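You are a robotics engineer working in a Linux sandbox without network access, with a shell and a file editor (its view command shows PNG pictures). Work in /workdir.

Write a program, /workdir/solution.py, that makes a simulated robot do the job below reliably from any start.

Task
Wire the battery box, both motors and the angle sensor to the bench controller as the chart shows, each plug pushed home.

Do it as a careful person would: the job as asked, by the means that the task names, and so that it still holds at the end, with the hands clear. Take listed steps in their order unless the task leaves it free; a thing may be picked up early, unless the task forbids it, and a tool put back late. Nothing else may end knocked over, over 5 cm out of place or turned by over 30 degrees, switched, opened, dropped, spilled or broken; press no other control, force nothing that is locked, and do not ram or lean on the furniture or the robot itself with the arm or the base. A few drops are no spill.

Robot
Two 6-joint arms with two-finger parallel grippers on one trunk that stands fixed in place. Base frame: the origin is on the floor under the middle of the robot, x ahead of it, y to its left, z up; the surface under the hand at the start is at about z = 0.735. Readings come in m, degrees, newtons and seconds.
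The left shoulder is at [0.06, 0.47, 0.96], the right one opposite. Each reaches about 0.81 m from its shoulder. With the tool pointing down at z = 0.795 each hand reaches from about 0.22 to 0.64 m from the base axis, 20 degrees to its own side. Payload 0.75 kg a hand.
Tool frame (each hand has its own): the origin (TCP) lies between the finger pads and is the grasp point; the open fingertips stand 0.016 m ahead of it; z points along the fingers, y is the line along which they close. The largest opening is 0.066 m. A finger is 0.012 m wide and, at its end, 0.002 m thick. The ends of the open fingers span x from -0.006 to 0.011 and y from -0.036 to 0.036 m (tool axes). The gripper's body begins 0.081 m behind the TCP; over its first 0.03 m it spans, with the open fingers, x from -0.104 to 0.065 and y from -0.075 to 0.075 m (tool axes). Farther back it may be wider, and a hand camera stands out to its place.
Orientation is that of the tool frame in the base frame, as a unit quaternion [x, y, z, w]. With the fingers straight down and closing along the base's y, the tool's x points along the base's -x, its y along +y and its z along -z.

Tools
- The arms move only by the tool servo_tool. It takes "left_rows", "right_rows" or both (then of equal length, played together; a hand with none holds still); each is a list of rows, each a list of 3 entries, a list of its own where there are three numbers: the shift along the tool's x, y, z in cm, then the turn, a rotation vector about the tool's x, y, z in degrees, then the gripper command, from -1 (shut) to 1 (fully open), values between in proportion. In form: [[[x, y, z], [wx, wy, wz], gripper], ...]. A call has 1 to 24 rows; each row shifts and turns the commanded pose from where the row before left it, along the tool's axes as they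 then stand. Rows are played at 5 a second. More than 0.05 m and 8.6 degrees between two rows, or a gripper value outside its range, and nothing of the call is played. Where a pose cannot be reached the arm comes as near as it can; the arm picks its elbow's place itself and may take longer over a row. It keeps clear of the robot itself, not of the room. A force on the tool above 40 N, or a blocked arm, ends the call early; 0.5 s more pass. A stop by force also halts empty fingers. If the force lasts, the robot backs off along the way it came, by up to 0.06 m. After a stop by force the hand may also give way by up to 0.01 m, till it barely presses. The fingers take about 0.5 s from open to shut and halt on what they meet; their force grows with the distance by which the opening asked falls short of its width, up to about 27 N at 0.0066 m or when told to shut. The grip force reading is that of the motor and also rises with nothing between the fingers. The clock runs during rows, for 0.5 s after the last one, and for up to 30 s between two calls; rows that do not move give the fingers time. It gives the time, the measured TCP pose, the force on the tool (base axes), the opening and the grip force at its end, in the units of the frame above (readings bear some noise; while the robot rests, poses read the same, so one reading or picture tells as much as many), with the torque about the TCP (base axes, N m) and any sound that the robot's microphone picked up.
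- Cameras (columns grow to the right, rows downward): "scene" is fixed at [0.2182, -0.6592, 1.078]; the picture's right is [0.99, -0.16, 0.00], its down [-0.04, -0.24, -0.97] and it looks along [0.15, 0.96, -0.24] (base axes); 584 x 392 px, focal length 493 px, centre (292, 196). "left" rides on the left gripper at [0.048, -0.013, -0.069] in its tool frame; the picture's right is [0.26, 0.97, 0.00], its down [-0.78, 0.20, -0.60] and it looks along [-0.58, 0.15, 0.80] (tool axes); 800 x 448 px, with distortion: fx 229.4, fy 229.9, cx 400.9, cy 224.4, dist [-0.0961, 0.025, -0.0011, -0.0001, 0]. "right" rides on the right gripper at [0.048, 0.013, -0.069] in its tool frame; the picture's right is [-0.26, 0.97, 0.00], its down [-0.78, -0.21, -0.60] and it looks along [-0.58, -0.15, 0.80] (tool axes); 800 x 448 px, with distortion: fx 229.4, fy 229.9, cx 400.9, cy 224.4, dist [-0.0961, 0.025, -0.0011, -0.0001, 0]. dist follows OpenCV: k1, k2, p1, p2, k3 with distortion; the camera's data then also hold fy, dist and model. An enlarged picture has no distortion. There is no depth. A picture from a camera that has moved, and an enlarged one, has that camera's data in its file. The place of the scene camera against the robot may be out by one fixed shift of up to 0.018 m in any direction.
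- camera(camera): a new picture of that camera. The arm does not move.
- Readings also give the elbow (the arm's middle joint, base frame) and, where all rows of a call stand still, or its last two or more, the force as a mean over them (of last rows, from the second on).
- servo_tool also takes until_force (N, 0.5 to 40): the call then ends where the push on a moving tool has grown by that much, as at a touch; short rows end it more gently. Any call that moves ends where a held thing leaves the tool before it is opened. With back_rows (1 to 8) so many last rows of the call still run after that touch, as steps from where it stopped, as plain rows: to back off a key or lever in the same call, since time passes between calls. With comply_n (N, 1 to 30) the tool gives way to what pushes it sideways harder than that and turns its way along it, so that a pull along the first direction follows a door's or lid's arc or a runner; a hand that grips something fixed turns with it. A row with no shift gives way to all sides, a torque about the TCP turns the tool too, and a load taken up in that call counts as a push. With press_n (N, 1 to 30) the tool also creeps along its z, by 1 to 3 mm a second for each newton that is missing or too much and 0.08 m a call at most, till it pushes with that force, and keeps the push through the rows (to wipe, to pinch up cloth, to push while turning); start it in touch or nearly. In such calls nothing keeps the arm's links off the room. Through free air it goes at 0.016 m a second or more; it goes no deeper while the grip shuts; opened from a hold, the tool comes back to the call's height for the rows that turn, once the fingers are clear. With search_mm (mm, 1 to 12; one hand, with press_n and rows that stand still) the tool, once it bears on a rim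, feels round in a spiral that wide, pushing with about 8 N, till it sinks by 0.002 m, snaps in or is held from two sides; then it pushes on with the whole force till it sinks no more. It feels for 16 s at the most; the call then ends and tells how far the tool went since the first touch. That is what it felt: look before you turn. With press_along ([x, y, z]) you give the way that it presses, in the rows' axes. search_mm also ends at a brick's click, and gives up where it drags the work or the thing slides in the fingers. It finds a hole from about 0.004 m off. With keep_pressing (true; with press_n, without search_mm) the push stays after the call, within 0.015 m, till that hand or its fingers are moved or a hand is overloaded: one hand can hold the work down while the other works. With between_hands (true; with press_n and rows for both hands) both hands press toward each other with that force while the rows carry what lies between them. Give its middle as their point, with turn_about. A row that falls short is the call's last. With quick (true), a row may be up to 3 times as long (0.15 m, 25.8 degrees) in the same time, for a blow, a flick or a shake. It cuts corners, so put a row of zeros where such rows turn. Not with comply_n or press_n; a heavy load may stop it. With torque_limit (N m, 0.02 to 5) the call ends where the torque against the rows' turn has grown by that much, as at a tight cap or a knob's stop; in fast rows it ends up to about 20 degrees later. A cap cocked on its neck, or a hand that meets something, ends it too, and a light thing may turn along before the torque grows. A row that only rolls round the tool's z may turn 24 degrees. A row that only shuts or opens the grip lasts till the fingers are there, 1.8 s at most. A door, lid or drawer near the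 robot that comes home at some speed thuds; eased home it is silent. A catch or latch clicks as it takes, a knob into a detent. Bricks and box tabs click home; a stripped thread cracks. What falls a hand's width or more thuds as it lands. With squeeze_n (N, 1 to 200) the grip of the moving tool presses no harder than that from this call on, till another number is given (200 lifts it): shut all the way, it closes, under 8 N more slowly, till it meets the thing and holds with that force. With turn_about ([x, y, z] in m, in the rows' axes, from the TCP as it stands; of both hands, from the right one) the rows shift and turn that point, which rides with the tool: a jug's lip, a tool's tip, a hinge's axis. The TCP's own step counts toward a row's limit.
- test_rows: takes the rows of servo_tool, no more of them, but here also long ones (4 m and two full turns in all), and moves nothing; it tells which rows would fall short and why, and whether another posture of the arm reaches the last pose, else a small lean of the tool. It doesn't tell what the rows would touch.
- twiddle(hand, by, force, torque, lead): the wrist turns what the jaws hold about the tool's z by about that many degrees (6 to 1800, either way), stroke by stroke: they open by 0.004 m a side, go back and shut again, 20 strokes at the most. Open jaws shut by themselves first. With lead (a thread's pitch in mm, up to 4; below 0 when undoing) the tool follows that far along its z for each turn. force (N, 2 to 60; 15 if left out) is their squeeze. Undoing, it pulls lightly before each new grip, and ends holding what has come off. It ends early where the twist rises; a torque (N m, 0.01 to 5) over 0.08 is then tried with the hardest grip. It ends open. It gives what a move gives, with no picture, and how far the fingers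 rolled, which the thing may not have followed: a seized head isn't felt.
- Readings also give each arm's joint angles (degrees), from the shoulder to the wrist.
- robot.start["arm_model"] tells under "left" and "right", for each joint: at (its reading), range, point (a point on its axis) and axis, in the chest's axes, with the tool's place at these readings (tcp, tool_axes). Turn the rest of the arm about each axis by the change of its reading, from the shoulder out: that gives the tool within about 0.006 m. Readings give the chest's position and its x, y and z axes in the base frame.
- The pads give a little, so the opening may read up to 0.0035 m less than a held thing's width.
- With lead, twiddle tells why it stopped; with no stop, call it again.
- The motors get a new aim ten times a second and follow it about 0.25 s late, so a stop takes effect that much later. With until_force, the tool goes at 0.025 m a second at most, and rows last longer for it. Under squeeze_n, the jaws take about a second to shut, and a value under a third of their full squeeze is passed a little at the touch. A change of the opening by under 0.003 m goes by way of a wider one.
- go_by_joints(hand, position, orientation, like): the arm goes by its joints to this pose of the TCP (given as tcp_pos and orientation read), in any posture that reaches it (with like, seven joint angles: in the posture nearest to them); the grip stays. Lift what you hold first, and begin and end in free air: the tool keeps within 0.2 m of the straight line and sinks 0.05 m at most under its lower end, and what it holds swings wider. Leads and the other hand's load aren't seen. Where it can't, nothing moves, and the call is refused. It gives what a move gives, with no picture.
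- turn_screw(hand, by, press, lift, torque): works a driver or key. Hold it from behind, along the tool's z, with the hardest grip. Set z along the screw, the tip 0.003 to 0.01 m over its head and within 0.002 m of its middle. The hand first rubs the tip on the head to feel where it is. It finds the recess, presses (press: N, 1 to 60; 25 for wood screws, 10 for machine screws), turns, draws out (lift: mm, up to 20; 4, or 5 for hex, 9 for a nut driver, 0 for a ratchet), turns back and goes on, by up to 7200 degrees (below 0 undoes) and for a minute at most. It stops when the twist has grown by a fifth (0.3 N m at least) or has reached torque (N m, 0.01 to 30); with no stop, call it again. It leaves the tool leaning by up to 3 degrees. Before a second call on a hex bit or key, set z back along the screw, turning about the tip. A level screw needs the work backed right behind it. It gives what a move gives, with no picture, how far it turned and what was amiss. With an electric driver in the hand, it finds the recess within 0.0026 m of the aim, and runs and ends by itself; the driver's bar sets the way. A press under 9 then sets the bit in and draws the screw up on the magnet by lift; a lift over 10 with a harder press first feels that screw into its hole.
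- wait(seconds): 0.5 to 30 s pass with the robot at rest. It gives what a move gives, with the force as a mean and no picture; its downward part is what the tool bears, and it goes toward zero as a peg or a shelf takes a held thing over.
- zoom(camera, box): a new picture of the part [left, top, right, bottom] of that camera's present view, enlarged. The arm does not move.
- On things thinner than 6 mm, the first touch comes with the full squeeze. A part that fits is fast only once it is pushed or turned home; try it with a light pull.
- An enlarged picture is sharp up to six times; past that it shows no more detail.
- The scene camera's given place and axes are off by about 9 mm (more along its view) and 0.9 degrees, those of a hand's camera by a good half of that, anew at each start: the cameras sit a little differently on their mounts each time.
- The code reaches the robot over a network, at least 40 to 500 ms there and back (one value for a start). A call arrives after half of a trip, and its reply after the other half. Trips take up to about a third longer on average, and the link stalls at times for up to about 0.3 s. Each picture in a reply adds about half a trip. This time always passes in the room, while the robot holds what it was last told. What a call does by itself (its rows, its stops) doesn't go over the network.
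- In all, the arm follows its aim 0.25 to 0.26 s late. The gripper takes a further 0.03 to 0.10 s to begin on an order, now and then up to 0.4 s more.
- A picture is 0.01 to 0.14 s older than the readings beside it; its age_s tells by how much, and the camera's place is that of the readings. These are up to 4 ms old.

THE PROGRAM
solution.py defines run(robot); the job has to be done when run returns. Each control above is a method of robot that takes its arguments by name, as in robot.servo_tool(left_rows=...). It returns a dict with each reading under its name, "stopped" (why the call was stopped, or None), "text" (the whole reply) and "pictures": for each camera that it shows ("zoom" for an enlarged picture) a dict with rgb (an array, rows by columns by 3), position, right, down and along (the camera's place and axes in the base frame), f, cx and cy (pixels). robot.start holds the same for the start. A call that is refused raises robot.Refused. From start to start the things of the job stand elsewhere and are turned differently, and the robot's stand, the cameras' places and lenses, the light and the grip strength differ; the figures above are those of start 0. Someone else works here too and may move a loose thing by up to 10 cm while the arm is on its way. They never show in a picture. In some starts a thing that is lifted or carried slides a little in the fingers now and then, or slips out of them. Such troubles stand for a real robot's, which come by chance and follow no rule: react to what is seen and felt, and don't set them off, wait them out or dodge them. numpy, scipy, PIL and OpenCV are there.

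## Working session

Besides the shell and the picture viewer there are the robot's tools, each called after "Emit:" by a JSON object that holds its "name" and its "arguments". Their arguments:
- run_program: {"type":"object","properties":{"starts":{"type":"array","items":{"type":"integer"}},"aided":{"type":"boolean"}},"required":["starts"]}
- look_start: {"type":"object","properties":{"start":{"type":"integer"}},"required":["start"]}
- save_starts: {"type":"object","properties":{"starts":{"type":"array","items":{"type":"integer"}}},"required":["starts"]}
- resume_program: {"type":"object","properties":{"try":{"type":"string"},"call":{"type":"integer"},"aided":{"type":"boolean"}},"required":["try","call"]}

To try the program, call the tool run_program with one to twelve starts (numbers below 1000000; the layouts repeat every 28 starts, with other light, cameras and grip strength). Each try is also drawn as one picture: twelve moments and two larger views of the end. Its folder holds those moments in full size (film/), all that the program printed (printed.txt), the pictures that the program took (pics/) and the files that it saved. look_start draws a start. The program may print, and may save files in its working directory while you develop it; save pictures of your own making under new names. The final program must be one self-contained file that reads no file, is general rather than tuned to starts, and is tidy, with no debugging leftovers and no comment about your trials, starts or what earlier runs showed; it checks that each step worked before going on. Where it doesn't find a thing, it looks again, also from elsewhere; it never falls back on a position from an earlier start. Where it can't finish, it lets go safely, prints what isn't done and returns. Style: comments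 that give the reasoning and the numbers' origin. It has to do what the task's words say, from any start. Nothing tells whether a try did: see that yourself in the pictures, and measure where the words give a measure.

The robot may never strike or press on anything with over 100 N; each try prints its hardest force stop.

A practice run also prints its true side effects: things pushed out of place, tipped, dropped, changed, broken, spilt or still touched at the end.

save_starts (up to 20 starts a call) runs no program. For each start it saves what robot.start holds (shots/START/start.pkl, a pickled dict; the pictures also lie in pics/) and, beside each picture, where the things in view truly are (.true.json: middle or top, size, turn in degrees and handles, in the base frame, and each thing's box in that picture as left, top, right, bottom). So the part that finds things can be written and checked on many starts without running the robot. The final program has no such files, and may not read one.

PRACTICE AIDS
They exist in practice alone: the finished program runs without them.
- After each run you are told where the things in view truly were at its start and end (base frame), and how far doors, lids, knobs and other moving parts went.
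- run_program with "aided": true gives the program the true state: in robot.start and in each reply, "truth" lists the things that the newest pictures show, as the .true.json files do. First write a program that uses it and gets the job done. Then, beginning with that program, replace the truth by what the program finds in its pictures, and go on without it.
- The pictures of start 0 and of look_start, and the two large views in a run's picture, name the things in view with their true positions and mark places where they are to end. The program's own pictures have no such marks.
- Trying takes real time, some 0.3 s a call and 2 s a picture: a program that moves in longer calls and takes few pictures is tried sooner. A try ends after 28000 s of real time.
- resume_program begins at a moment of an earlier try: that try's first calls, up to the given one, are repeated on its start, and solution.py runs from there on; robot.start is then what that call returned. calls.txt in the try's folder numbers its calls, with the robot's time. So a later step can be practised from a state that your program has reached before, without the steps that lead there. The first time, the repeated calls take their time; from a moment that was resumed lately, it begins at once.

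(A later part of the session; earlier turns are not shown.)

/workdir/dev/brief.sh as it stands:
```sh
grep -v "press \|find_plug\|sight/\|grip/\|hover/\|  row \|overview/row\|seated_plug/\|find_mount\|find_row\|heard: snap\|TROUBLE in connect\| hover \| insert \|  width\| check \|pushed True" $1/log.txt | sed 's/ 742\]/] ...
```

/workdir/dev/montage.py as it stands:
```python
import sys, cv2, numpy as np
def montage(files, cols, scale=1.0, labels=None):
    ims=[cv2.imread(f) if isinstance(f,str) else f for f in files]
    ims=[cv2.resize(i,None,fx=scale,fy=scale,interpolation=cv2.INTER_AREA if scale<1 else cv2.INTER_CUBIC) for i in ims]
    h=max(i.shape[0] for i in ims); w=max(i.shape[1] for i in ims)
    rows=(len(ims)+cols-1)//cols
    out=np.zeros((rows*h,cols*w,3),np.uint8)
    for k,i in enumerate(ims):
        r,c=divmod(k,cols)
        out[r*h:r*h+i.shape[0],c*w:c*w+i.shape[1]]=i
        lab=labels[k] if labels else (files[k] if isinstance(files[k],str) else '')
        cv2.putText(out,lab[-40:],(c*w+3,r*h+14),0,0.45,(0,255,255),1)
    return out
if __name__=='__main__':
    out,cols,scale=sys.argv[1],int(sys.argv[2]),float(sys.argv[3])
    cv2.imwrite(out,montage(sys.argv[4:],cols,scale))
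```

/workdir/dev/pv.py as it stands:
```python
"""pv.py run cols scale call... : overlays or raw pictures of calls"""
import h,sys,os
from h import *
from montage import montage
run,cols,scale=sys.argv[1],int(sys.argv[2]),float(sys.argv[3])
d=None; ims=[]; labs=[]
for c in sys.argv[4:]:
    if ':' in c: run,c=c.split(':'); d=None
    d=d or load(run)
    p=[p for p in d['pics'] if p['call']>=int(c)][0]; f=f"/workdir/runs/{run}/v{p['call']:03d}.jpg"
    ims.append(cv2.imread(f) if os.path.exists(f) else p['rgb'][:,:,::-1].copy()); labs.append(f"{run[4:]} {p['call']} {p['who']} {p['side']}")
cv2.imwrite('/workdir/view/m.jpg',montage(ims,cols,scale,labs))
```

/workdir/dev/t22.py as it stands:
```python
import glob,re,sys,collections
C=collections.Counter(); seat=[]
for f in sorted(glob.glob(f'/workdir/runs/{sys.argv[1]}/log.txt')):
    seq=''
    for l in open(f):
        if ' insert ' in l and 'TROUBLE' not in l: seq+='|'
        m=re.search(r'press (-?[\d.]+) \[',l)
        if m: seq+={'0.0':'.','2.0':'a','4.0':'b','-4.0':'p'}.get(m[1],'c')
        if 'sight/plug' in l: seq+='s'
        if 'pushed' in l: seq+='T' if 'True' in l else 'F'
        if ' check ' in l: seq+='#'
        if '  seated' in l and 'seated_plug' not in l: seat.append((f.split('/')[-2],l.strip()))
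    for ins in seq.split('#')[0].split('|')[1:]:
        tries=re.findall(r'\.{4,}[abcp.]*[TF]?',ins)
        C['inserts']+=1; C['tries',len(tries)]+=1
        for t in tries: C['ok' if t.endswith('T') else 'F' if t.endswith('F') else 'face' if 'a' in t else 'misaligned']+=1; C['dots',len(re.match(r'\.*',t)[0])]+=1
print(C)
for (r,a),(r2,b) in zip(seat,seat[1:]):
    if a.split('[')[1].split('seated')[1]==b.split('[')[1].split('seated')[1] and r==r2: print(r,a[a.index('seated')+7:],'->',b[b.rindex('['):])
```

Emit:
{"name": "run_program", "arguments": {"starts": [196,197,198,199,200,201,202,203,204,205,206,207]}}

```text
start 196: the program ran to its end; ended at 668 s after 395 calls; force stops 0; side effects: none; picture: runs/037_start196/film.png
truly, at the start (base frame, m): red lead middle [0.343, 0.464, 0.738]; red plug middle [0.456, 0.484, 0.742], turned -107.0 degrees; red plug middle [0.425, 0.384, 0.742], turned -107.0 degrees; yellow lead middle [0.251, 0.174, 0.738]; yellow plug middle [0.362, 0.209, 0.742], turned -99.0 degrees; yellow plug middle [0.345, 0.106, 0.742], turned -99.0 degrees; blue lead middle [0.328, 0.069, 0.742]; blue plug middle [0.44, 0.021, 0.742], turned -82.0 degrees; blue plug middle [0.425, 0.124, 0.742], turned -82.0 degrees; green lead middle [0.239, -0.086, 0.738]; green plug middle [0.355, -0.089, 0.742], turned -65.0 degrees; green plug middle [0.311, 0.005, 0.742], turned -65.0 degrees; fork post middle [0.354, 0.605, 0.8], turned -90.0 degrees; throwing ball middle [0.354, 0.677, 0.769], turned 90.0 degrees; wiring chart middle [0.733, 0.064, 0.868], turned -89.0 degrees
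truly, at the end (base frame, m): red lead middle [0.374, 0.292, 0.75]; red plug middle [0.47, 0.385, 0.765], turned -90.0 degrees; red plug middle [0.469, 0.2, 0.764], turned -90.0 degrees; yellow lead middle [0.371, 0.212, 0.749]; yellow plug middle [0.471, 0.285, 0.765], turned -90.0 degrees; yellow plug middle [0.471, 0.132, 0.765], turned -91.0 degrees; blue lead middle [0.378, 0.06, 0.75]; blue plug middle [0.471, -0.055, 0.764], turned -90.0 degrees; blue plug middle [0.471, 0.165, 0.766], turned -87.0 degrees; green lead middle [0.374, -0.063, 0.749]; green plug middle [0.471, -0.155, 0.764], turned -90.0 degrees; green plug middle [0.471, 0.03, 0.766], turned -90.0 degrees
All eight plugs are home.

start 197: the program ran to its end; ended at 785 s after 419 calls; force stops 0; side effects: none; picture: runs/037_start197/film.png
truly, at the start (base frame, m): red lead middle [0.351, 0.349, 0.738]; red plug middle [0.466, 0.35, 0.742], turned -116.0 degrees; red plug middle [0.42, 0.257, 0.742], turned -116.0 degrees; yellow lead middle [0.347, -0.068, 0.74]; yellow plug middle [0.417, -0.01, 0.742], turned -65.0 degrees; yellow plug middle [0.461, -0.105, 0.742], turned -65.0 degrees; blue lead middle [0.347, 0.139, 0.738]; blue plug middle [0.416, 0.046, 0.742], turned -117.0 degrees; blue plug middle [0.464, 0.138, 0.742], turned -117.0 degrees; green lead middle [0.268, -0.093, 0.738]; green plug middle [0.357, -0.167, 0.742], turned -103.0 degrees; green plug middle [0.381, -0.066, 0.742], turned -103.0 degrees
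truly, at the end (base frame, m): red lead middle [0.424, 0.194, 0.75]; red plug middle [0.519, 0.285, 0.765], turned -91.0 degrees; red plug middle [0.52, 0.1, 0.765], turned -91.0 degrees; yellow lead middle [0.428, 0.126, 0.751]; yellow plug middle [0.521, 0.185, 0.765], turned -90.0 degrees; yellow plug middle [0.521, 0.032, 0.765], turned -90.0 degrees; blue lead middle [0.429, -0.045, 0.75]; blue plug middle [0.521, -0.155, 0.765], turned -90.0 degrees; blue plug middle [0.521, 0.066, 0.765], turned -89.0 degrees; green lead middle [0.424, -0.163, 0.749]; green plug middle [0.521, -0.255, 0.765], turned -90.0 degrees; green plug middle [0.521, -0.07, 0.765], turned -90.0 degrees; fork post middle [0.404, 0.505, 0.8], turned -90.0 degrees
All eight plugs are home.

start 198: the program ran to its end; ended at 606 s after 423 calls; force stops 0; side effects: none; picture: runs/037_start198/film.png
truly, at the start (base frame, m): red lead middle [0.246, 0.214, 0.738]; red plug middle [0.317, 0.298, 0.742], turned -66.0 degrees; red plug middle [0.363, 0.207, 0.742], turned -70.0 degrees; yellow lead middle [0.28, -0.038, 0.738]; yellow plug middle [0.392, -0.005, 0.742], turned -100.0 degrees; yellow plug middle [0.373, -0.108, 0.742], turned -100.0 degrees; blue lead middle [0.314, 0.113, 0.738]; blue plug middle [0.411, 0.048, 0.742], turned -96.0 degrees; blue plug middle [0.424, 0.152, 0.742], turned -98.0 degrees; green lead middle [0.301, -0.175, 0.738]; green plug middle [0.36, -0.275, 0.742], turned -123.0 degrees; green plug middle [0.417, -0.188, 0.742], turned -123.0 degrees; fork post middle [0.354, 0.505, 0.8], turned -90.0 degrees
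truly, at the end (base frame, m): red lead middle [0.373, 0.193, 0.749]; red plug middle [0.469, 0.285, 0.765], turned -90.0 degrees; red plug middle [0.469, 0.1, 0.765], turned -91.0 degrees; yellow lead middle [0.371, 0.108, 0.749]; yellow plug middle [0.471, 0.185, 0.765], turned -89.0 degrees; yellow plug middle [0.471, 0.032, 0.765], turned -90.0 degrees; blue lead middle [0.38, -0.044, 0.75]; blue plug middle [0.471, -0.155, 0.765], turned -91.0 degrees; blue plug middle [0.471, 0.066, 0.766], turned -90.0 degrees; green lead middle [0.374, -0.163, 0.748]; green plug middle [0.471, -0.255, 0.765], turned -90.0 degrees; green plug middle [0.471, -0.07, 0.765], turned -90.0 degrees; fork post middle [0.354, 0.505, 0.8], turned -90.0 degrees
All eight plugs are home.

start 199: the program ran to its end; ended at 591 s after 390 calls; force stops 0; side effects: none; picture: runs/037_start199/film.png
truly, at the start (base frame, m): red lead middle [0.323, 0.175, 0.738]; red plug middle [0.407, 0.252, 0.742], turned -76.0 degrees; red plug middle [0.436, 0.151, 0.742], turned -75.0 degrees; yellow lead middle [0.241, -0.024, 0.738]; yellow plug middle [0.321, 0.061, 0.742], turned -70.0 degrees; yellow plug middle [0.357, -0.037, 0.742], turned -70.0 degrees; blue lead middle [0.248, 0.152, 0.739]; blue plug middle [0.36, 0.106, 0.742], turned -92.0 degrees; blue plug middle [0.344, 0.203, 0.742], turned -92.0 degrees; green lead middle [0.285, -0.198, 0.738]; green plug middle [0.402, -0.198, 0.742], turned -64.0 degrees; green plug middle [0.356, -0.105, 0.742], turned -64.0 degrees; fork post middle [0.354, 0.555, 0.8], turned -90.0 degrees; wiring chart middle [0.707, 0.01, 0.868], turned -90.0 degrees
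truly, at the end (base frame, m): red lead middle [0.374, 0.242, 0.749]; red plug middle [0.47, 0.335, 0.765], turned -90.0 degrees; red plug middle [0.469, 0.15, 0.766], turned -90.0 degrees; yellow lead middle [0.371, 0.158, 0.749]; yellow plug middle [0.471, 0.235, 0.765], turned -90.0 degrees; yellow plug middle [0.471, 0.082, 0.765], turned -90.0 degrees; blue lead middle [0.38, 0.006, 0.75]; blue plug middle [0.471, -0.105, 0.765], turned -90.0 degrees; blue plug middle [0.471, 0.117, 0.765], turned -91.0 degrees; green lead middle [0.374, -0.113, 0.748]; green plug middle [0.471, -0.205, 0.765], turned -90.0 degrees; green plug middle [0.471, -0.02, 0.765], turned -90.0 degrees
All eight plugs are home.

start 200: the program ran to its end; ended at 613 s after 387 calls; force stops 0; side effects: none; picture: runs/037_start200/film.png
truly, at the start (base frame, m): red lead middle [0.384, 0.321, 0.738]; red plug middle [0.494, 0.356, 0.742], turned -100.0 degrees; red plug middle [0.476, 0.253, 0.742], turned -100.0 degrees; yellow lead middle [0.326, -0.067, 0.738]; yellow plug middle [0.435, -0.025, 0.742], turned -96.0 degrees; yellow plug middle [0.425, -0.129, 0.742], turned -96.0 degrees; blue lead middle [0.344, 0.111, 0.738]; blue plug middle [0.427, 0.03, 0.742], turned -108.0 degrees; blue plug middle [0.459, 0.129, 0.742], turned -108.0 degrees; green lead middle [0.377, -0.304, 0.738]; green plug middle [0.492, -0.322, 0.742], turned -72.0 degrees; green plug middle [0.46, -0.223, 0.742], turned -72.0 degrees; fork post middle [0.404, 0.505, 0.8], turned -90.0 degrees
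truly, at the end (base frame, m): red lead middle [0.423, 0.192, 0.752]; red plug middle [0.519, 0.285, 0.766], turned -90.0 degrees; red plug middle [0.52, 0.1, 0.765], turned -91.0 degrees; yellow lead middle [0.421, 0.108, 0.749]; yellow plug middle [0.521, 0.185, 0.765], turned -90.0 degrees; yellow plug middle [0.521, 0.032, 0.765], turned -90.0 degrees; blue lead middle [0.43, -0.044, 0.751]; blue plug middle [0.521, -0.155, 0.765], turned -90.0 degrees; blue plug middle [0.521, 0.066, 0.766], turned -90.0 degrees; green lead middle [0.423, -0.163, 0.748]; green plug middle [0.521, -0.255, 0.765], turned -90.0 degrees; green plug middle [0.521, -0.07, 0.765], turned -90.0 degrees; fork post middle [0.404, 0.505, 0.8], turned -90.0 degrees
All eight plugs are home.

start 201: the program ran to its end; ended at 598 s after 406 calls; force stops 0; side effects: none; picture: runs/037_start201/film.png
truly, at the start (base frame, m): red lead middle [0.298, 0.149, 0.738]; red plug middle [0.395, 0.208, 0.742], turned -86.0 degrees; red plug middle [0.405, 0.104, 0.742], turned -86.0 degrees; yellow lead middle [0.294, -0.129, 0.739]; yellow plug middle [0.377, -0.048, 0.742], turned -71.0 degrees; yellow plug middle [0.409, -0.147, 0.742], turned -73.0 degrees; blue lead middle [0.258, 0.112, 0.739]; blue plug middle [0.361, 0.057, 0.742], turned -91.0 degrees; blue plug middle [0.363, 0.161, 0.742], turned -91.0 degrees; green lead middle [0.303, -0.158, 0.738]; green plug middle [0.4, -0.203, 0.742], turned -83.0 degrees; green plug middle [0.414, -0.097, 0.742], turned -83.0 degrees; fork post middle [0.354, 0.505, 0.8], turned -90.0 degrees
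truly, at the end (base frame, m): red lead middle [0.374, 0.193, 0.748]; red plug middle [0.47, 0.285, 0.765], turned -90.0 degrees; red plug middle [0.469, 0.1, 0.765], turned -90.0 degrees; yellow lead middle [0.371, 0.106, 0.751]; yellow plug middle [0.471, 0.185, 0.765], turned -89.0 degrees; yellow plug middle [0.471, 0.032, 0.766], turned -90.0 degrees; blue lead middle [0.38, -0.044, 0.75]; blue plug middle [0.471, -0.155, 0.765], turned -90.0 degrees; blue plug middle [0.471, 0.066, 0.765], turned -90.0 degrees; green lead middle [0.374, -0.162, 0.748]; green plug middle [0.471, -0.255, 0.765], turned -90.0 degrees; green plug middle [0.471, -0.07, 0.765], turned -91.0 degrees; fork post middle [0.354, 0.505, 0.8], turned -90.0 degrees
All eight plugs are home.

start 202: the program ran to its end; ended at 694 s after 438 calls; force stops 0; side effects: none; picture: runs/037_start202/film.png
truly, at the start (base frame, m): red lead middle [0.313, 0.237, 0.738]; red plug middle [0.407, 0.304, 0.742], turned -82.0 degrees; red plug middle [0.422, 0.201, 0.742], turned -82.0 degrees; yellow lead middle [0.331, -0.077, 0.738]; yellow plug middle [0.44, -0.031, 0.742], turned -92.0 degrees; yellow plug middle [0.43, -0.134, 0.742], turned -94.0 degrees; blue lead middle [0.358, -0.021, 0.739]; blue plug middle [0.461, -0.076, 0.742], turned -93.0 degrees; blue plug middle [0.462, 0.027, 0.742], turned -91.0 degrees; green lead middle [0.253, -0.147, 0.738]; green plug middle [0.355, -0.199, 0.742], turned -90.0 degrees; green plug middle [0.36, -0.096, 0.742], turned -89.0 degrees; fork post middle [0.404, 0.505, 0.8], turned -90.0 degrees
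truly, at the end (base frame, m): red lead middle [0.424, 0.191, 0.749]; red plug middle [0.52, 0.285, 0.765], turned -89.0 degrees; red plug middle [0.519, 0.1, 0.765], turned -89.0 degrees; yellow lead middle [0.421, 0.11, 0.75]; yellow plug middle [0.521, 0.185, 0.765], turned -90.0 degrees; yellow plug middle [0.521, 0.032, 0.766], turned -91.0 degrees; blue lead middle [0.429, -0.044, 0.75]; blue plug middle [0.521, -0.155, 0.765], turned -91.0 degrees; blue plug middle [0.521, 0.066, 0.765], turned -89.0 degrees; green lead middle [0.424, -0.163, 0.749]; green plug middle [0.521, -0.255, 0.765], turned -90.0 degrees; green plug middle [0.521, -0.07, 0.765], turned -90.0 degrees; fork post middle [0.404, 0.505, 0.8], turned -90.0 degrees
All eight plugs are home.

start 203: the program ran to its end; ended at 630 s after 422 calls; force stops 0; side effects: none; picture: runs/037_start203/film.png
truly, at the start (base frame, m): red lead middle [0.265, 0.284, 0.738]; red plug middle [0.373, 0.317, 0.742], turned -95.0 degrees; red plug middle [0.36, 0.229, 0.742], turned -94.0 degrees; yellow lead middle [0.283, -0.11, 0.738]; yellow plug middle [0.357, -0.021, 0.742], turned -67.0 degrees; yellow plug middle [0.399, -0.117, 0.742], turned -66.0 degrees; blue lead middle [0.282, 0.15, 0.738]; blue plug middle [0.339, 0.051, 0.742], turned -122.0 degrees; blue plug middle [0.399, 0.136, 0.742], turned -125.0 degrees; green lead middle [0.287, -0.284, 0.738]; green plug middle [0.398, -0.318, 0.742], turned -81.0 degrees; green plug middle [0.381, -0.216, 0.742], turned -81.0 degrees; fork post middle [0.354, 0.505, 0.8], turned -90.0 degrees; throwing ball middle [0.354, 0.577, 0.769], turned 90.0 degrees; wiring chart middle [0.727, 0.022, 0.868], turned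 -101.0 degrees
truly, at the end (base frame, m): red lead middle [0.374, 0.192, 0.75]; red plug middle [0.469, 0.285, 0.765], turned -90.0 degrees; red plug middle [0.47, 0.1, 0.765], turned -90.0 degrees; yellow lead middle [0.371, 0.108, 0.749]; yellow plug middle [0.471, 0.185, 0.765], turned -90.0 degrees; yellow plug middle [0.471, 0.032, 0.765], turned -90.0 degrees; blue lead middle [0.379, -0.044, 0.75]; blue plug middle [0.471, -0.155, 0.765], turned -90.0 degrees; blue plug middle [0.471, 0.067, 0.765], turned -91.0 degrees; green lead middle [0.374, -0.162, 0.748]; green plug middle [0.471, -0.255, 0.765], turned -89.0 degrees; green plug middle [0.471, -0.07, 0.765], turned -90.0 degrees; fork post middle [0.354, 0.505, 0.8], turned -90.0 degrees
All eight plugs are home.

start 204: the program ran to its end; ended at 760 s after 517 calls; force stops 1, the hardest at 40 N; side effects: none; picture: runs/037_start204/film.png
truly, at the start (base frame, m): red lead middle [0.356, 0.291, 0.738]; red plug middle [0.47, 0.284, 0.742], turned -120.0 degrees; red plug middle [0.418, 0.194, 0.742], turned -120.0 degrees; yellow lead middle [0.372, -0.102, 0.738]; yellow plug middle [0.474, -0.046, 0.742], turned -88.0 degrees; yellow plug middle [0.478, -0.15, 0.742], turned -88.0 degrees; blue lead middle [0.328, 0.062, 0.738]; blue plug middle [0.436, 0.019, 0.742], turned -85.0 degrees; blue plug middle [0.427, 0.123, 0.742], turned -85.0 degrees; green lead middle [0.381, -0.24, 0.738]; green plug middle [0.487, -0.287, 0.742], turned -87.0 degrees; green plug middle [0.482, -0.183, 0.742], turned -88.0 degrees; fork post middle [0.404, 0.505, 0.8], turned -90.0 degrees
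truly, at the end (base frame, m): red lead middle [0.423, 0.194, 0.749]; red plug middle [0.519, 0.285, 0.765], turned -90.0 degrees; red plug middle [0.519, 0.1, 0.764], turned -91.0 degrees; yellow lead middle [0.426, 0.09, 0.752]; yellow plug middle [0.521, 0.185, 0.765], turned -91.0 degrees; yellow plug middle [0.521, 0.032, 0.765], turned -90.0 degrees; blue lead middle [0.43, -0.044, 0.751]; blue plug middle [0.521, -0.155, 0.765], turned -91.0 degrees; blue plug middle [0.521, 0.066, 0.766], turned -90.0 degrees; green lead middle [0.424, -0.163, 0.748]; green plug middle [0.521, -0.255, 0.765], turned -90.0 degrees; green plug middle [0.521, -0.07, 0.765], turned -90.0 degrees; fork post middle [0.404, 0.505, 0.8], turned -90.0 degrees
While drawing back, the right arm was stopped: stopped in row 4 (right hand): the force on the tool passed its limit at 40 N (the readings are from after the stop); the commanded pose is now the measured one.
All eight plugs are home.

start 205: the program ran to its end; ended at 761 s after 413 calls; force stops 0; side effects: none; picture: runs/037_start205/film.png
truly, at the start (base frame, m): red lead middle [0.33, 0.32, 0.738]; red plug middle [0.438, 0.359, 0.742], turned -97.0 degrees; red plug middle [0.425, 0.256, 0.742], turned -97.0 degrees; yellow lead middle [0.284, -0.036, 0.738]; yellow plug middle [0.4, -0.036, 0.742], turned -117.0 degrees; yellow plug middle [0.354, -0.129, 0.742], turned -117.0 degrees; blue lead middle [0.26, 0.049, 0.739]; blue plug middle [0.373, 0.022, 0.742], turned -76.0 degrees; blue plug middle [0.35, 0.124, 0.742], turned -77.0 degrees; green lead middle [0.314, -0.184, 0.738]; green plug middle [0.389, -0.272, 0.742], turned -114.0 degrees; green plug middle [0.432, -0.177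, 0.742], turned -114.0 degrees; wiring chart middle [0.707, 0.018, 0.868], turned -96.0 degrees; fork post middle [0.354, 0.505, 0.8], turned -90.0 degrees
truly, at the end (base frame, m): red lead middle [0.374, 0.193, 0.749]; red plug middle [0.469, 0.285, 0.764], turned -90.0 degrees; red plug middle [0.469, 0.1, 0.765], turned -90.0 degrees; yellow lead middle [0.371, 0.11, 0.748]; yellow plug middle [0.471, 0.185, 0.765], turned -90.0 degrees; yellow plug middle [0.471, 0.032, 0.765], turned -91.0 degrees; blue lead middle [0.379, -0.043, 0.749]; blue plug middle [0.471, -0.155, 0.764], turned -92.0 degrees; blue plug middle [0.471, 0.066, 0.765], turned -89.0 degrees; green lead middle [0.373, -0.165, 0.748]; green plug middle [0.471, -0.255, 0.764], turned -90.0 degrees; green plug middle [0.471, -0.07, 0.765], turned -91.0 degrees; fork post middle [0.354, 0.505, 0.8], turned -90.0 degrees
All eight plugs are home.

start 206: the program ran to its end; ended at 740 s after 468 calls; force stops 0; side effects: none; picture: runs/037_start206/film.png
truly, at the start (base frame, m): red lead middle [0.306, 0.272, 0.738]; red plug middle [0.429, 0.259, 0.742], turned -121.0 degrees; red plug middle [0.354, 0.176, 0.742], turned -121.0 degrees; yellow lead middle [0.336, -0.013, 0.738]; yellow plug middle [0.44, 0.039, 0.742], turned -90.0 degrees; yellow plug middle [0.44, -0.065, 0.742], turned -90.0 degrees; blue lead middle [0.344, 0.154, 0.738]; blue plug middle [0.45, 0.107, 0.742], turned -88.0 degrees; blue plug middle [0.446, 0.211, 0.742], turned -88.0 degrees; green lead middle [0.284, -0.197, 0.738]; green plug middle [0.4, -0.206, 0.742], turned -68.0 degrees; green plug middle [0.361, -0.11, 0.742], turned -68.0 degrees; fork post middle [0.404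, 0.555, 0.8], turned -90.0 degrees
truly, at the end (base frame, m): red lead middle [0.424, 0.243, 0.748]; red plug middle [0.519, 0.335, 0.764], turned -90.0 degrees; red plug middle [0.519, 0.15, 0.765], turned -90.0 degrees; yellow lead middle [0.42, 0.16, 0.75]; yellow plug middle [0.521, 0.236, 0.765], turned -91.0 degrees; yellow plug middle [0.521, 0.082, 0.765], turned -90.0 degrees; blue lead middle [0.43, 0.01, 0.749]; blue plug middle [0.521, -0.105, 0.765], turned -91.0 degrees; blue plug middle [0.521, 0.117, 0.766], turned -92.0 degrees; green lead middle [0.424, -0.112, 0.748]; green plug middle [0.521, -0.205, 0.765], turned -90.0 degrees; green plug middle [0.521, -0.02, 0.765], turned -90.0 degrees
All eight plugs are home.

start 207: the program ran to its end; ended at 591 s after 366 calls; force stops 0; side effects: none; picture: runs/037_start207/film.png
truly, at the start (base frame, m): red lead middle [0.309, 0.369, 0.738]; red plug middle [0.412, 0.42, 0.742], turned -91.0 degrees; red plug middle [0.411, 0.316, 0.742], turned -91.0 degrees; yellow lead middle [0.334, 0.08, 0.738]; yellow plug middle [0.433, 0.14, 0.742], turned -88.0 degrees; yellow plug middle [0.442, 0.035, 0.742], turned -86.0 degrees; blue lead middle [0.267, 0.055, 0.739]; blue plug middle [0.346, -0.022, 0.742], turned -105.0 degrees; blue plug middle [0.385, 0.063, 0.742], turned -111.0 degrees; green lead middle [0.282, -0.233, 0.738]; green plug middle [0.398, -0.243, 0.742], turned -68.0 degrees; green plug middle [0.36, -0.147, 0.742], turned -68.0 degrees; fork post middle [0.354, 0.555, 0.8], turned -90.0 degrees; wiring chart middle [0.718, 0.102, 0.868], turned -85.0 degrees
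truly, at the end (base frame, m): red lead middle [0.374, 0.242, 0.75]; red plug middle [0.47, 0.335, 0.765], turned -90.0 degrees; red plug middle [0.47, 0.15, 0.765], turned -90.0 degrees; yellow lead middle [0.371, 0.16, 0.748]; yellow plug middle [0.471, 0.235, 0.765], turned -90.0 degrees; yellow plug middle [0.471, 0.082, 0.765], turned -91.0 degrees; blue lead middle [0.38, 0.006, 0.75]; blue plug middle [0.471, -0.105, 0.765], turned -91.0 degrees; blue plug middle [0.471, 0.116, 0.766], turned -89.0 degrees; green lead middle [0.374, -0.113, 0.748]; green plug middle [0.471, -0.205, 0.765], turned -90.0 degrees; green plug middle [0.471, -0.02, 0.764], turned -90.0 degrees
All eight plugs are home.
```

```bash
cd /workdir/dev; python summ.py '037_*'; python t22.py '037_*'; grep -B22 -A3 'passed its limit' ../runs/037_start204/log.txt | cut -c1-170 | head -50
```

```text
037_196  ang cat A 2 win PWR bat B |++ 395
037_197  ang win_ win 2>-125_ cat>-25_ B 2 cat PWR bat A | 419
037_198  win ang cat>-25_ B 2 cat A bat PWR |++ 423
037_199  bat PWR win ang 2 cat>-25_ B cat_ cat A | 390
037_200  win B>50_ 2 ang cat_ B cat A PWR bat | 387
037_201  cat>-25_ A bat PWR win_ win B ang 2 cat | 406
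037_202  bat PWR ang 2>-200_ cat A>-100_ win A_ A B 2 | 438
037_203  win cat>-25_ B 2 ang cat_ cat A PWR bat |+ 422
037_204  ang win_ win B 2 bat catc_!POP B cat PWR A |+++ 517
037_205  cat A>-100_ win A_ A ang PWR bat B 2 | 413
037_206  win 2 ang B>75_ cat_ B cat bat A PWR~ PWR |+++ 468
037_207  cat win PWR bat 2 ang A B |+ 366
rounds,tugs,relays,pops,troubles,repush,calls [119, 1, 21, 1, 0, 12, 5044]
Counter({'inserts': 97, 'ok': 97, ('tries', 1): 91, ('dots', 4): 83, ('dots', 5): 12, ('dots', 6): 9, ('tries', 2): 5, 'misaligned': 5, 'face': 2, ('tries', 3): 1})
037_start196 angle sensor [-0.8  0.3 -0.1  1.3  2.  -1. ] -> [-1.   0.2 -0.1  1.4  1.8 -0.8]
037_start196 catch motor [-0.8  0.2 -0.3 -0.5  3.3 -2.7] -> [-0.9 -0.  -0.3  0.7  2.1 -0.7]
037_start198 winch motor [-3.3  0.  -0.3  0.3 -0.3  1.9] -> [-0.3  0.  -0.2  0.1  1.8  1.1]
037_start198 battery box [-1.  -0.1 -0.1 -0.9  1.7  0.4] -> [-0.2 -0.2 -0.2 -1.1  1.6  0.8]
037_start203 angle sensor [-1.  -0.  -0.1  1.2  1.9 -1. ] -> [-0.6 -0.  -0.2  1.2  1.5 -0.2]
037_start204 A [-1.   0.1 -0.3  1.2 -0.4 -0.5] -> [ 0.   0.1 -0.2  0.1  1.5 -0.5]
037_start204 PWR [-1.  -0.1 -0.3  1.9  0.5 -0.2] -> [-0.9 -0.1 -0.2  1.4  1.  -0.5]
037_start204 winch motor [-1.  -0.4 -0.3  0.3  1.3  3.8] -> [-0.6  0.1 -0.2  0.2  1.3 -0.3]
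037_start206 angle sensor [-1.   0.2 -0.1  0.5  1.5 -1.1] -> [-0.5 -0.  -0.1  1.5  1.9 -0.4]
037_start206 B [-2.   0.5 -0.2 -0.4  2.  -5.8] -> [ 0.  -0.1 -0.3 -0.2  0.7  0.2]
037_start206 winch motor [-1.7 -0.4 -0.1  0.6  2.1  3.5] -> [-0.5  0.2 -0.3 -0.3  0.7 -0.3]
037_start207 PWR [-1.  -0.1 -0.2 -0.2 -0.3 -0.6] -> [-0.  -0.2 -0.3  0.5 -1.4  0.6]
[258]      press 8.0 [ 0.5 -0.2  0.3  0.6  0.1 -0.7] F [-14.6  -0.3   1. ]
[259]      press -4.0 [-0.1  0.2  0.4  0.1  0.2  0.1] F [ 6.7 -0.1  0.6]
[260]      press 0.0 [ 0.   0.1  0.3 -0.   0.2 -0. ] F [ 2.2 -1.5  2. ]
[262]   pushed True
[265]   overview/row: 259/259 change [ 0.5 -0.9  0.6 -0.2  0.2 -0. ]
[266]   overview/row: 286/288 change [ 1.4  3.   2.  -0.4 -0.2 -0.2]
[267]   find_plug/plug: 109/109 change [-0.5  0.1 -2.4 -0.3  2.9 -1.2]
[268]   find_plug/plug: 83/93 change [ 3.6  0.4 -1.9  0.2  3.1  4.2]
[268]   find_plug/plug: 69/88 change [-0.5  0.4 -0.6 -0.2  0.3 -0.2]
[268]   find_plug/plug: 82/91 change [ 5.4 -0.9 -4.6 -0.1  4.6  3.4]
[268]   find_plug/plug: 77/89 change [ 4.1  0.1 -3.2 -3.7 11.7 -0.5]
[269]   find_plug/plug: 127/128 change [ 0.8  0.9 -2.9 -0.6  3.   4.6]
[269] survey -> red[[422 188 740]@-16] blue[[438  16 740]@4, [429 120 739]@5] b<y cpu 79
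[269] connect [438  16 740]@4 catch motor None
[269] hover right blue [438  16 740]@4 0.559
[271]   hover/plug: 128/128 change [ 1.  -0.6  3.2 -1.1 -0.3  0.2]
[274]   grip/plug: 90/119 change [ 2.1 -0.6 -1.   0.5  1.6 -1.7]
[278]      press shut 0.0149 [435  13 757]@-178 F [1.7 1.7 0.1]
[278]   width 0.0149 held off [ 0.4  0.   1.   0.  -0.2  0. ] F [1.7 1.7 0.1]
[281]   CAGED
[281]   place [438 -33 742]@-30
[281] lay_down right [438 -33 742]@-30
[289]    ! stopped in row 4 (right hand): the force on the tool passed its limit at 40 N (the readings are from after the stop); the commanded pose is now the measured on
[292]   overview/row: 297/297 change [ 2.1 -1.7  0.1 -0.3  0.2 -0.1]
[293]   overview/row: 352/358 change [ 3.   4.   6.  -1.   0.3  0.1]
[294]   find_plug/plug: 127/127 change [ 2.8  0.3 -2.1  0.2  3.1 -1.1]
```

```bash
cd /workdir/dev; grep -n -E 'heard|POP|pop' ../runs/037_start204/log.txt | cut -c1-200 | tail -8; sed -n 281,292p ../runs/037_start204/calls.txt | cut -c1-200; sh brief.sh ../runs/037_start204 160 | sed -n 14,30p; python pv.py 037_start204 2 0.8 265 271 274 280 292 293
```

```text
155:[181]    ! None ['heard: snap']
191:[218]    ! None ['heard: snap']
227:[257]    ! None ['heard: snap']
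251:[289]    ! stopped in row 4 (right hand): the force on the tool passed its limit at 40 N (the readings are from after the stop); the commanded pose is now the measured one ['heard: pop', 'stopped 
280:[321]    ! None ['heard: snap']
313:[357]    ! None ['heard: snap']
346:[394]    ! None ['heard: snap']
379:[428]    ! None ['heard: snap']
281 406.6 s zoom
282 409.3 s servo_tool
283 410.9 s servo_tool
284 412.3 s servo_tool
285 414.3 s servo_tool
286 416.1 s servo_tool
287 418.5 s servo_tool
288 420.3 s servo_tool
289 421.6 s servo_tool
290 423.2 s servo_tool
291 428.1 s servo_tool
292 428.2 s zoom
[195] connect [ 486 -188  741]@-5 2 None
[231] survey -> red[[425 188 739]@-30, [479 280 738]@-30] blue[[440  12 741]@4, [431 116 741]@5] b<y cpu 69
[231] connect [479 280 738]@-30 battery box None
[269] survey -> red[[422 188 740]@-16] blue[[438  16 740]@4, [429 120 739]@5] b<y cpu 79
[269] connect [438  16 740]@4 catch motor None
[281]   CAGED
[281]   place [438 -33]@-30
[281] lay_down right [438 -33]@-30
[289]    ! stopped in row 4 (right hand): the force on the tool passed its limit at 40 N (the readings are from after the stop) ['heard: pop', 'stopped in row 4
[297] survey -> red[[423 187 740]@-16] yellow[[428 -55 739]@-62] blue[[440 -29 739]@-19, [431 118 739]@5] b<y cpu 86
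[297] connect [428 -55 739]@-62 B None
[333] survey -> red[[422 188 741]@-16] blue[[439 -25 738]@-18, [431 119 740]@4] b<y cpu 95
[333] connect [439 -25 738]@-18 catch motor None
[368] survey -> red[[422 188 740]@-16] blue[[430  87 740]@64] g<b b<y cpu 103
[368] connect [422 188 740]@-16 PWR None
[404] survey -> blue[[431  86 738]@63] g<b b<y y<r cpu 109
[404] connect [431  86 738]@63 A None
```

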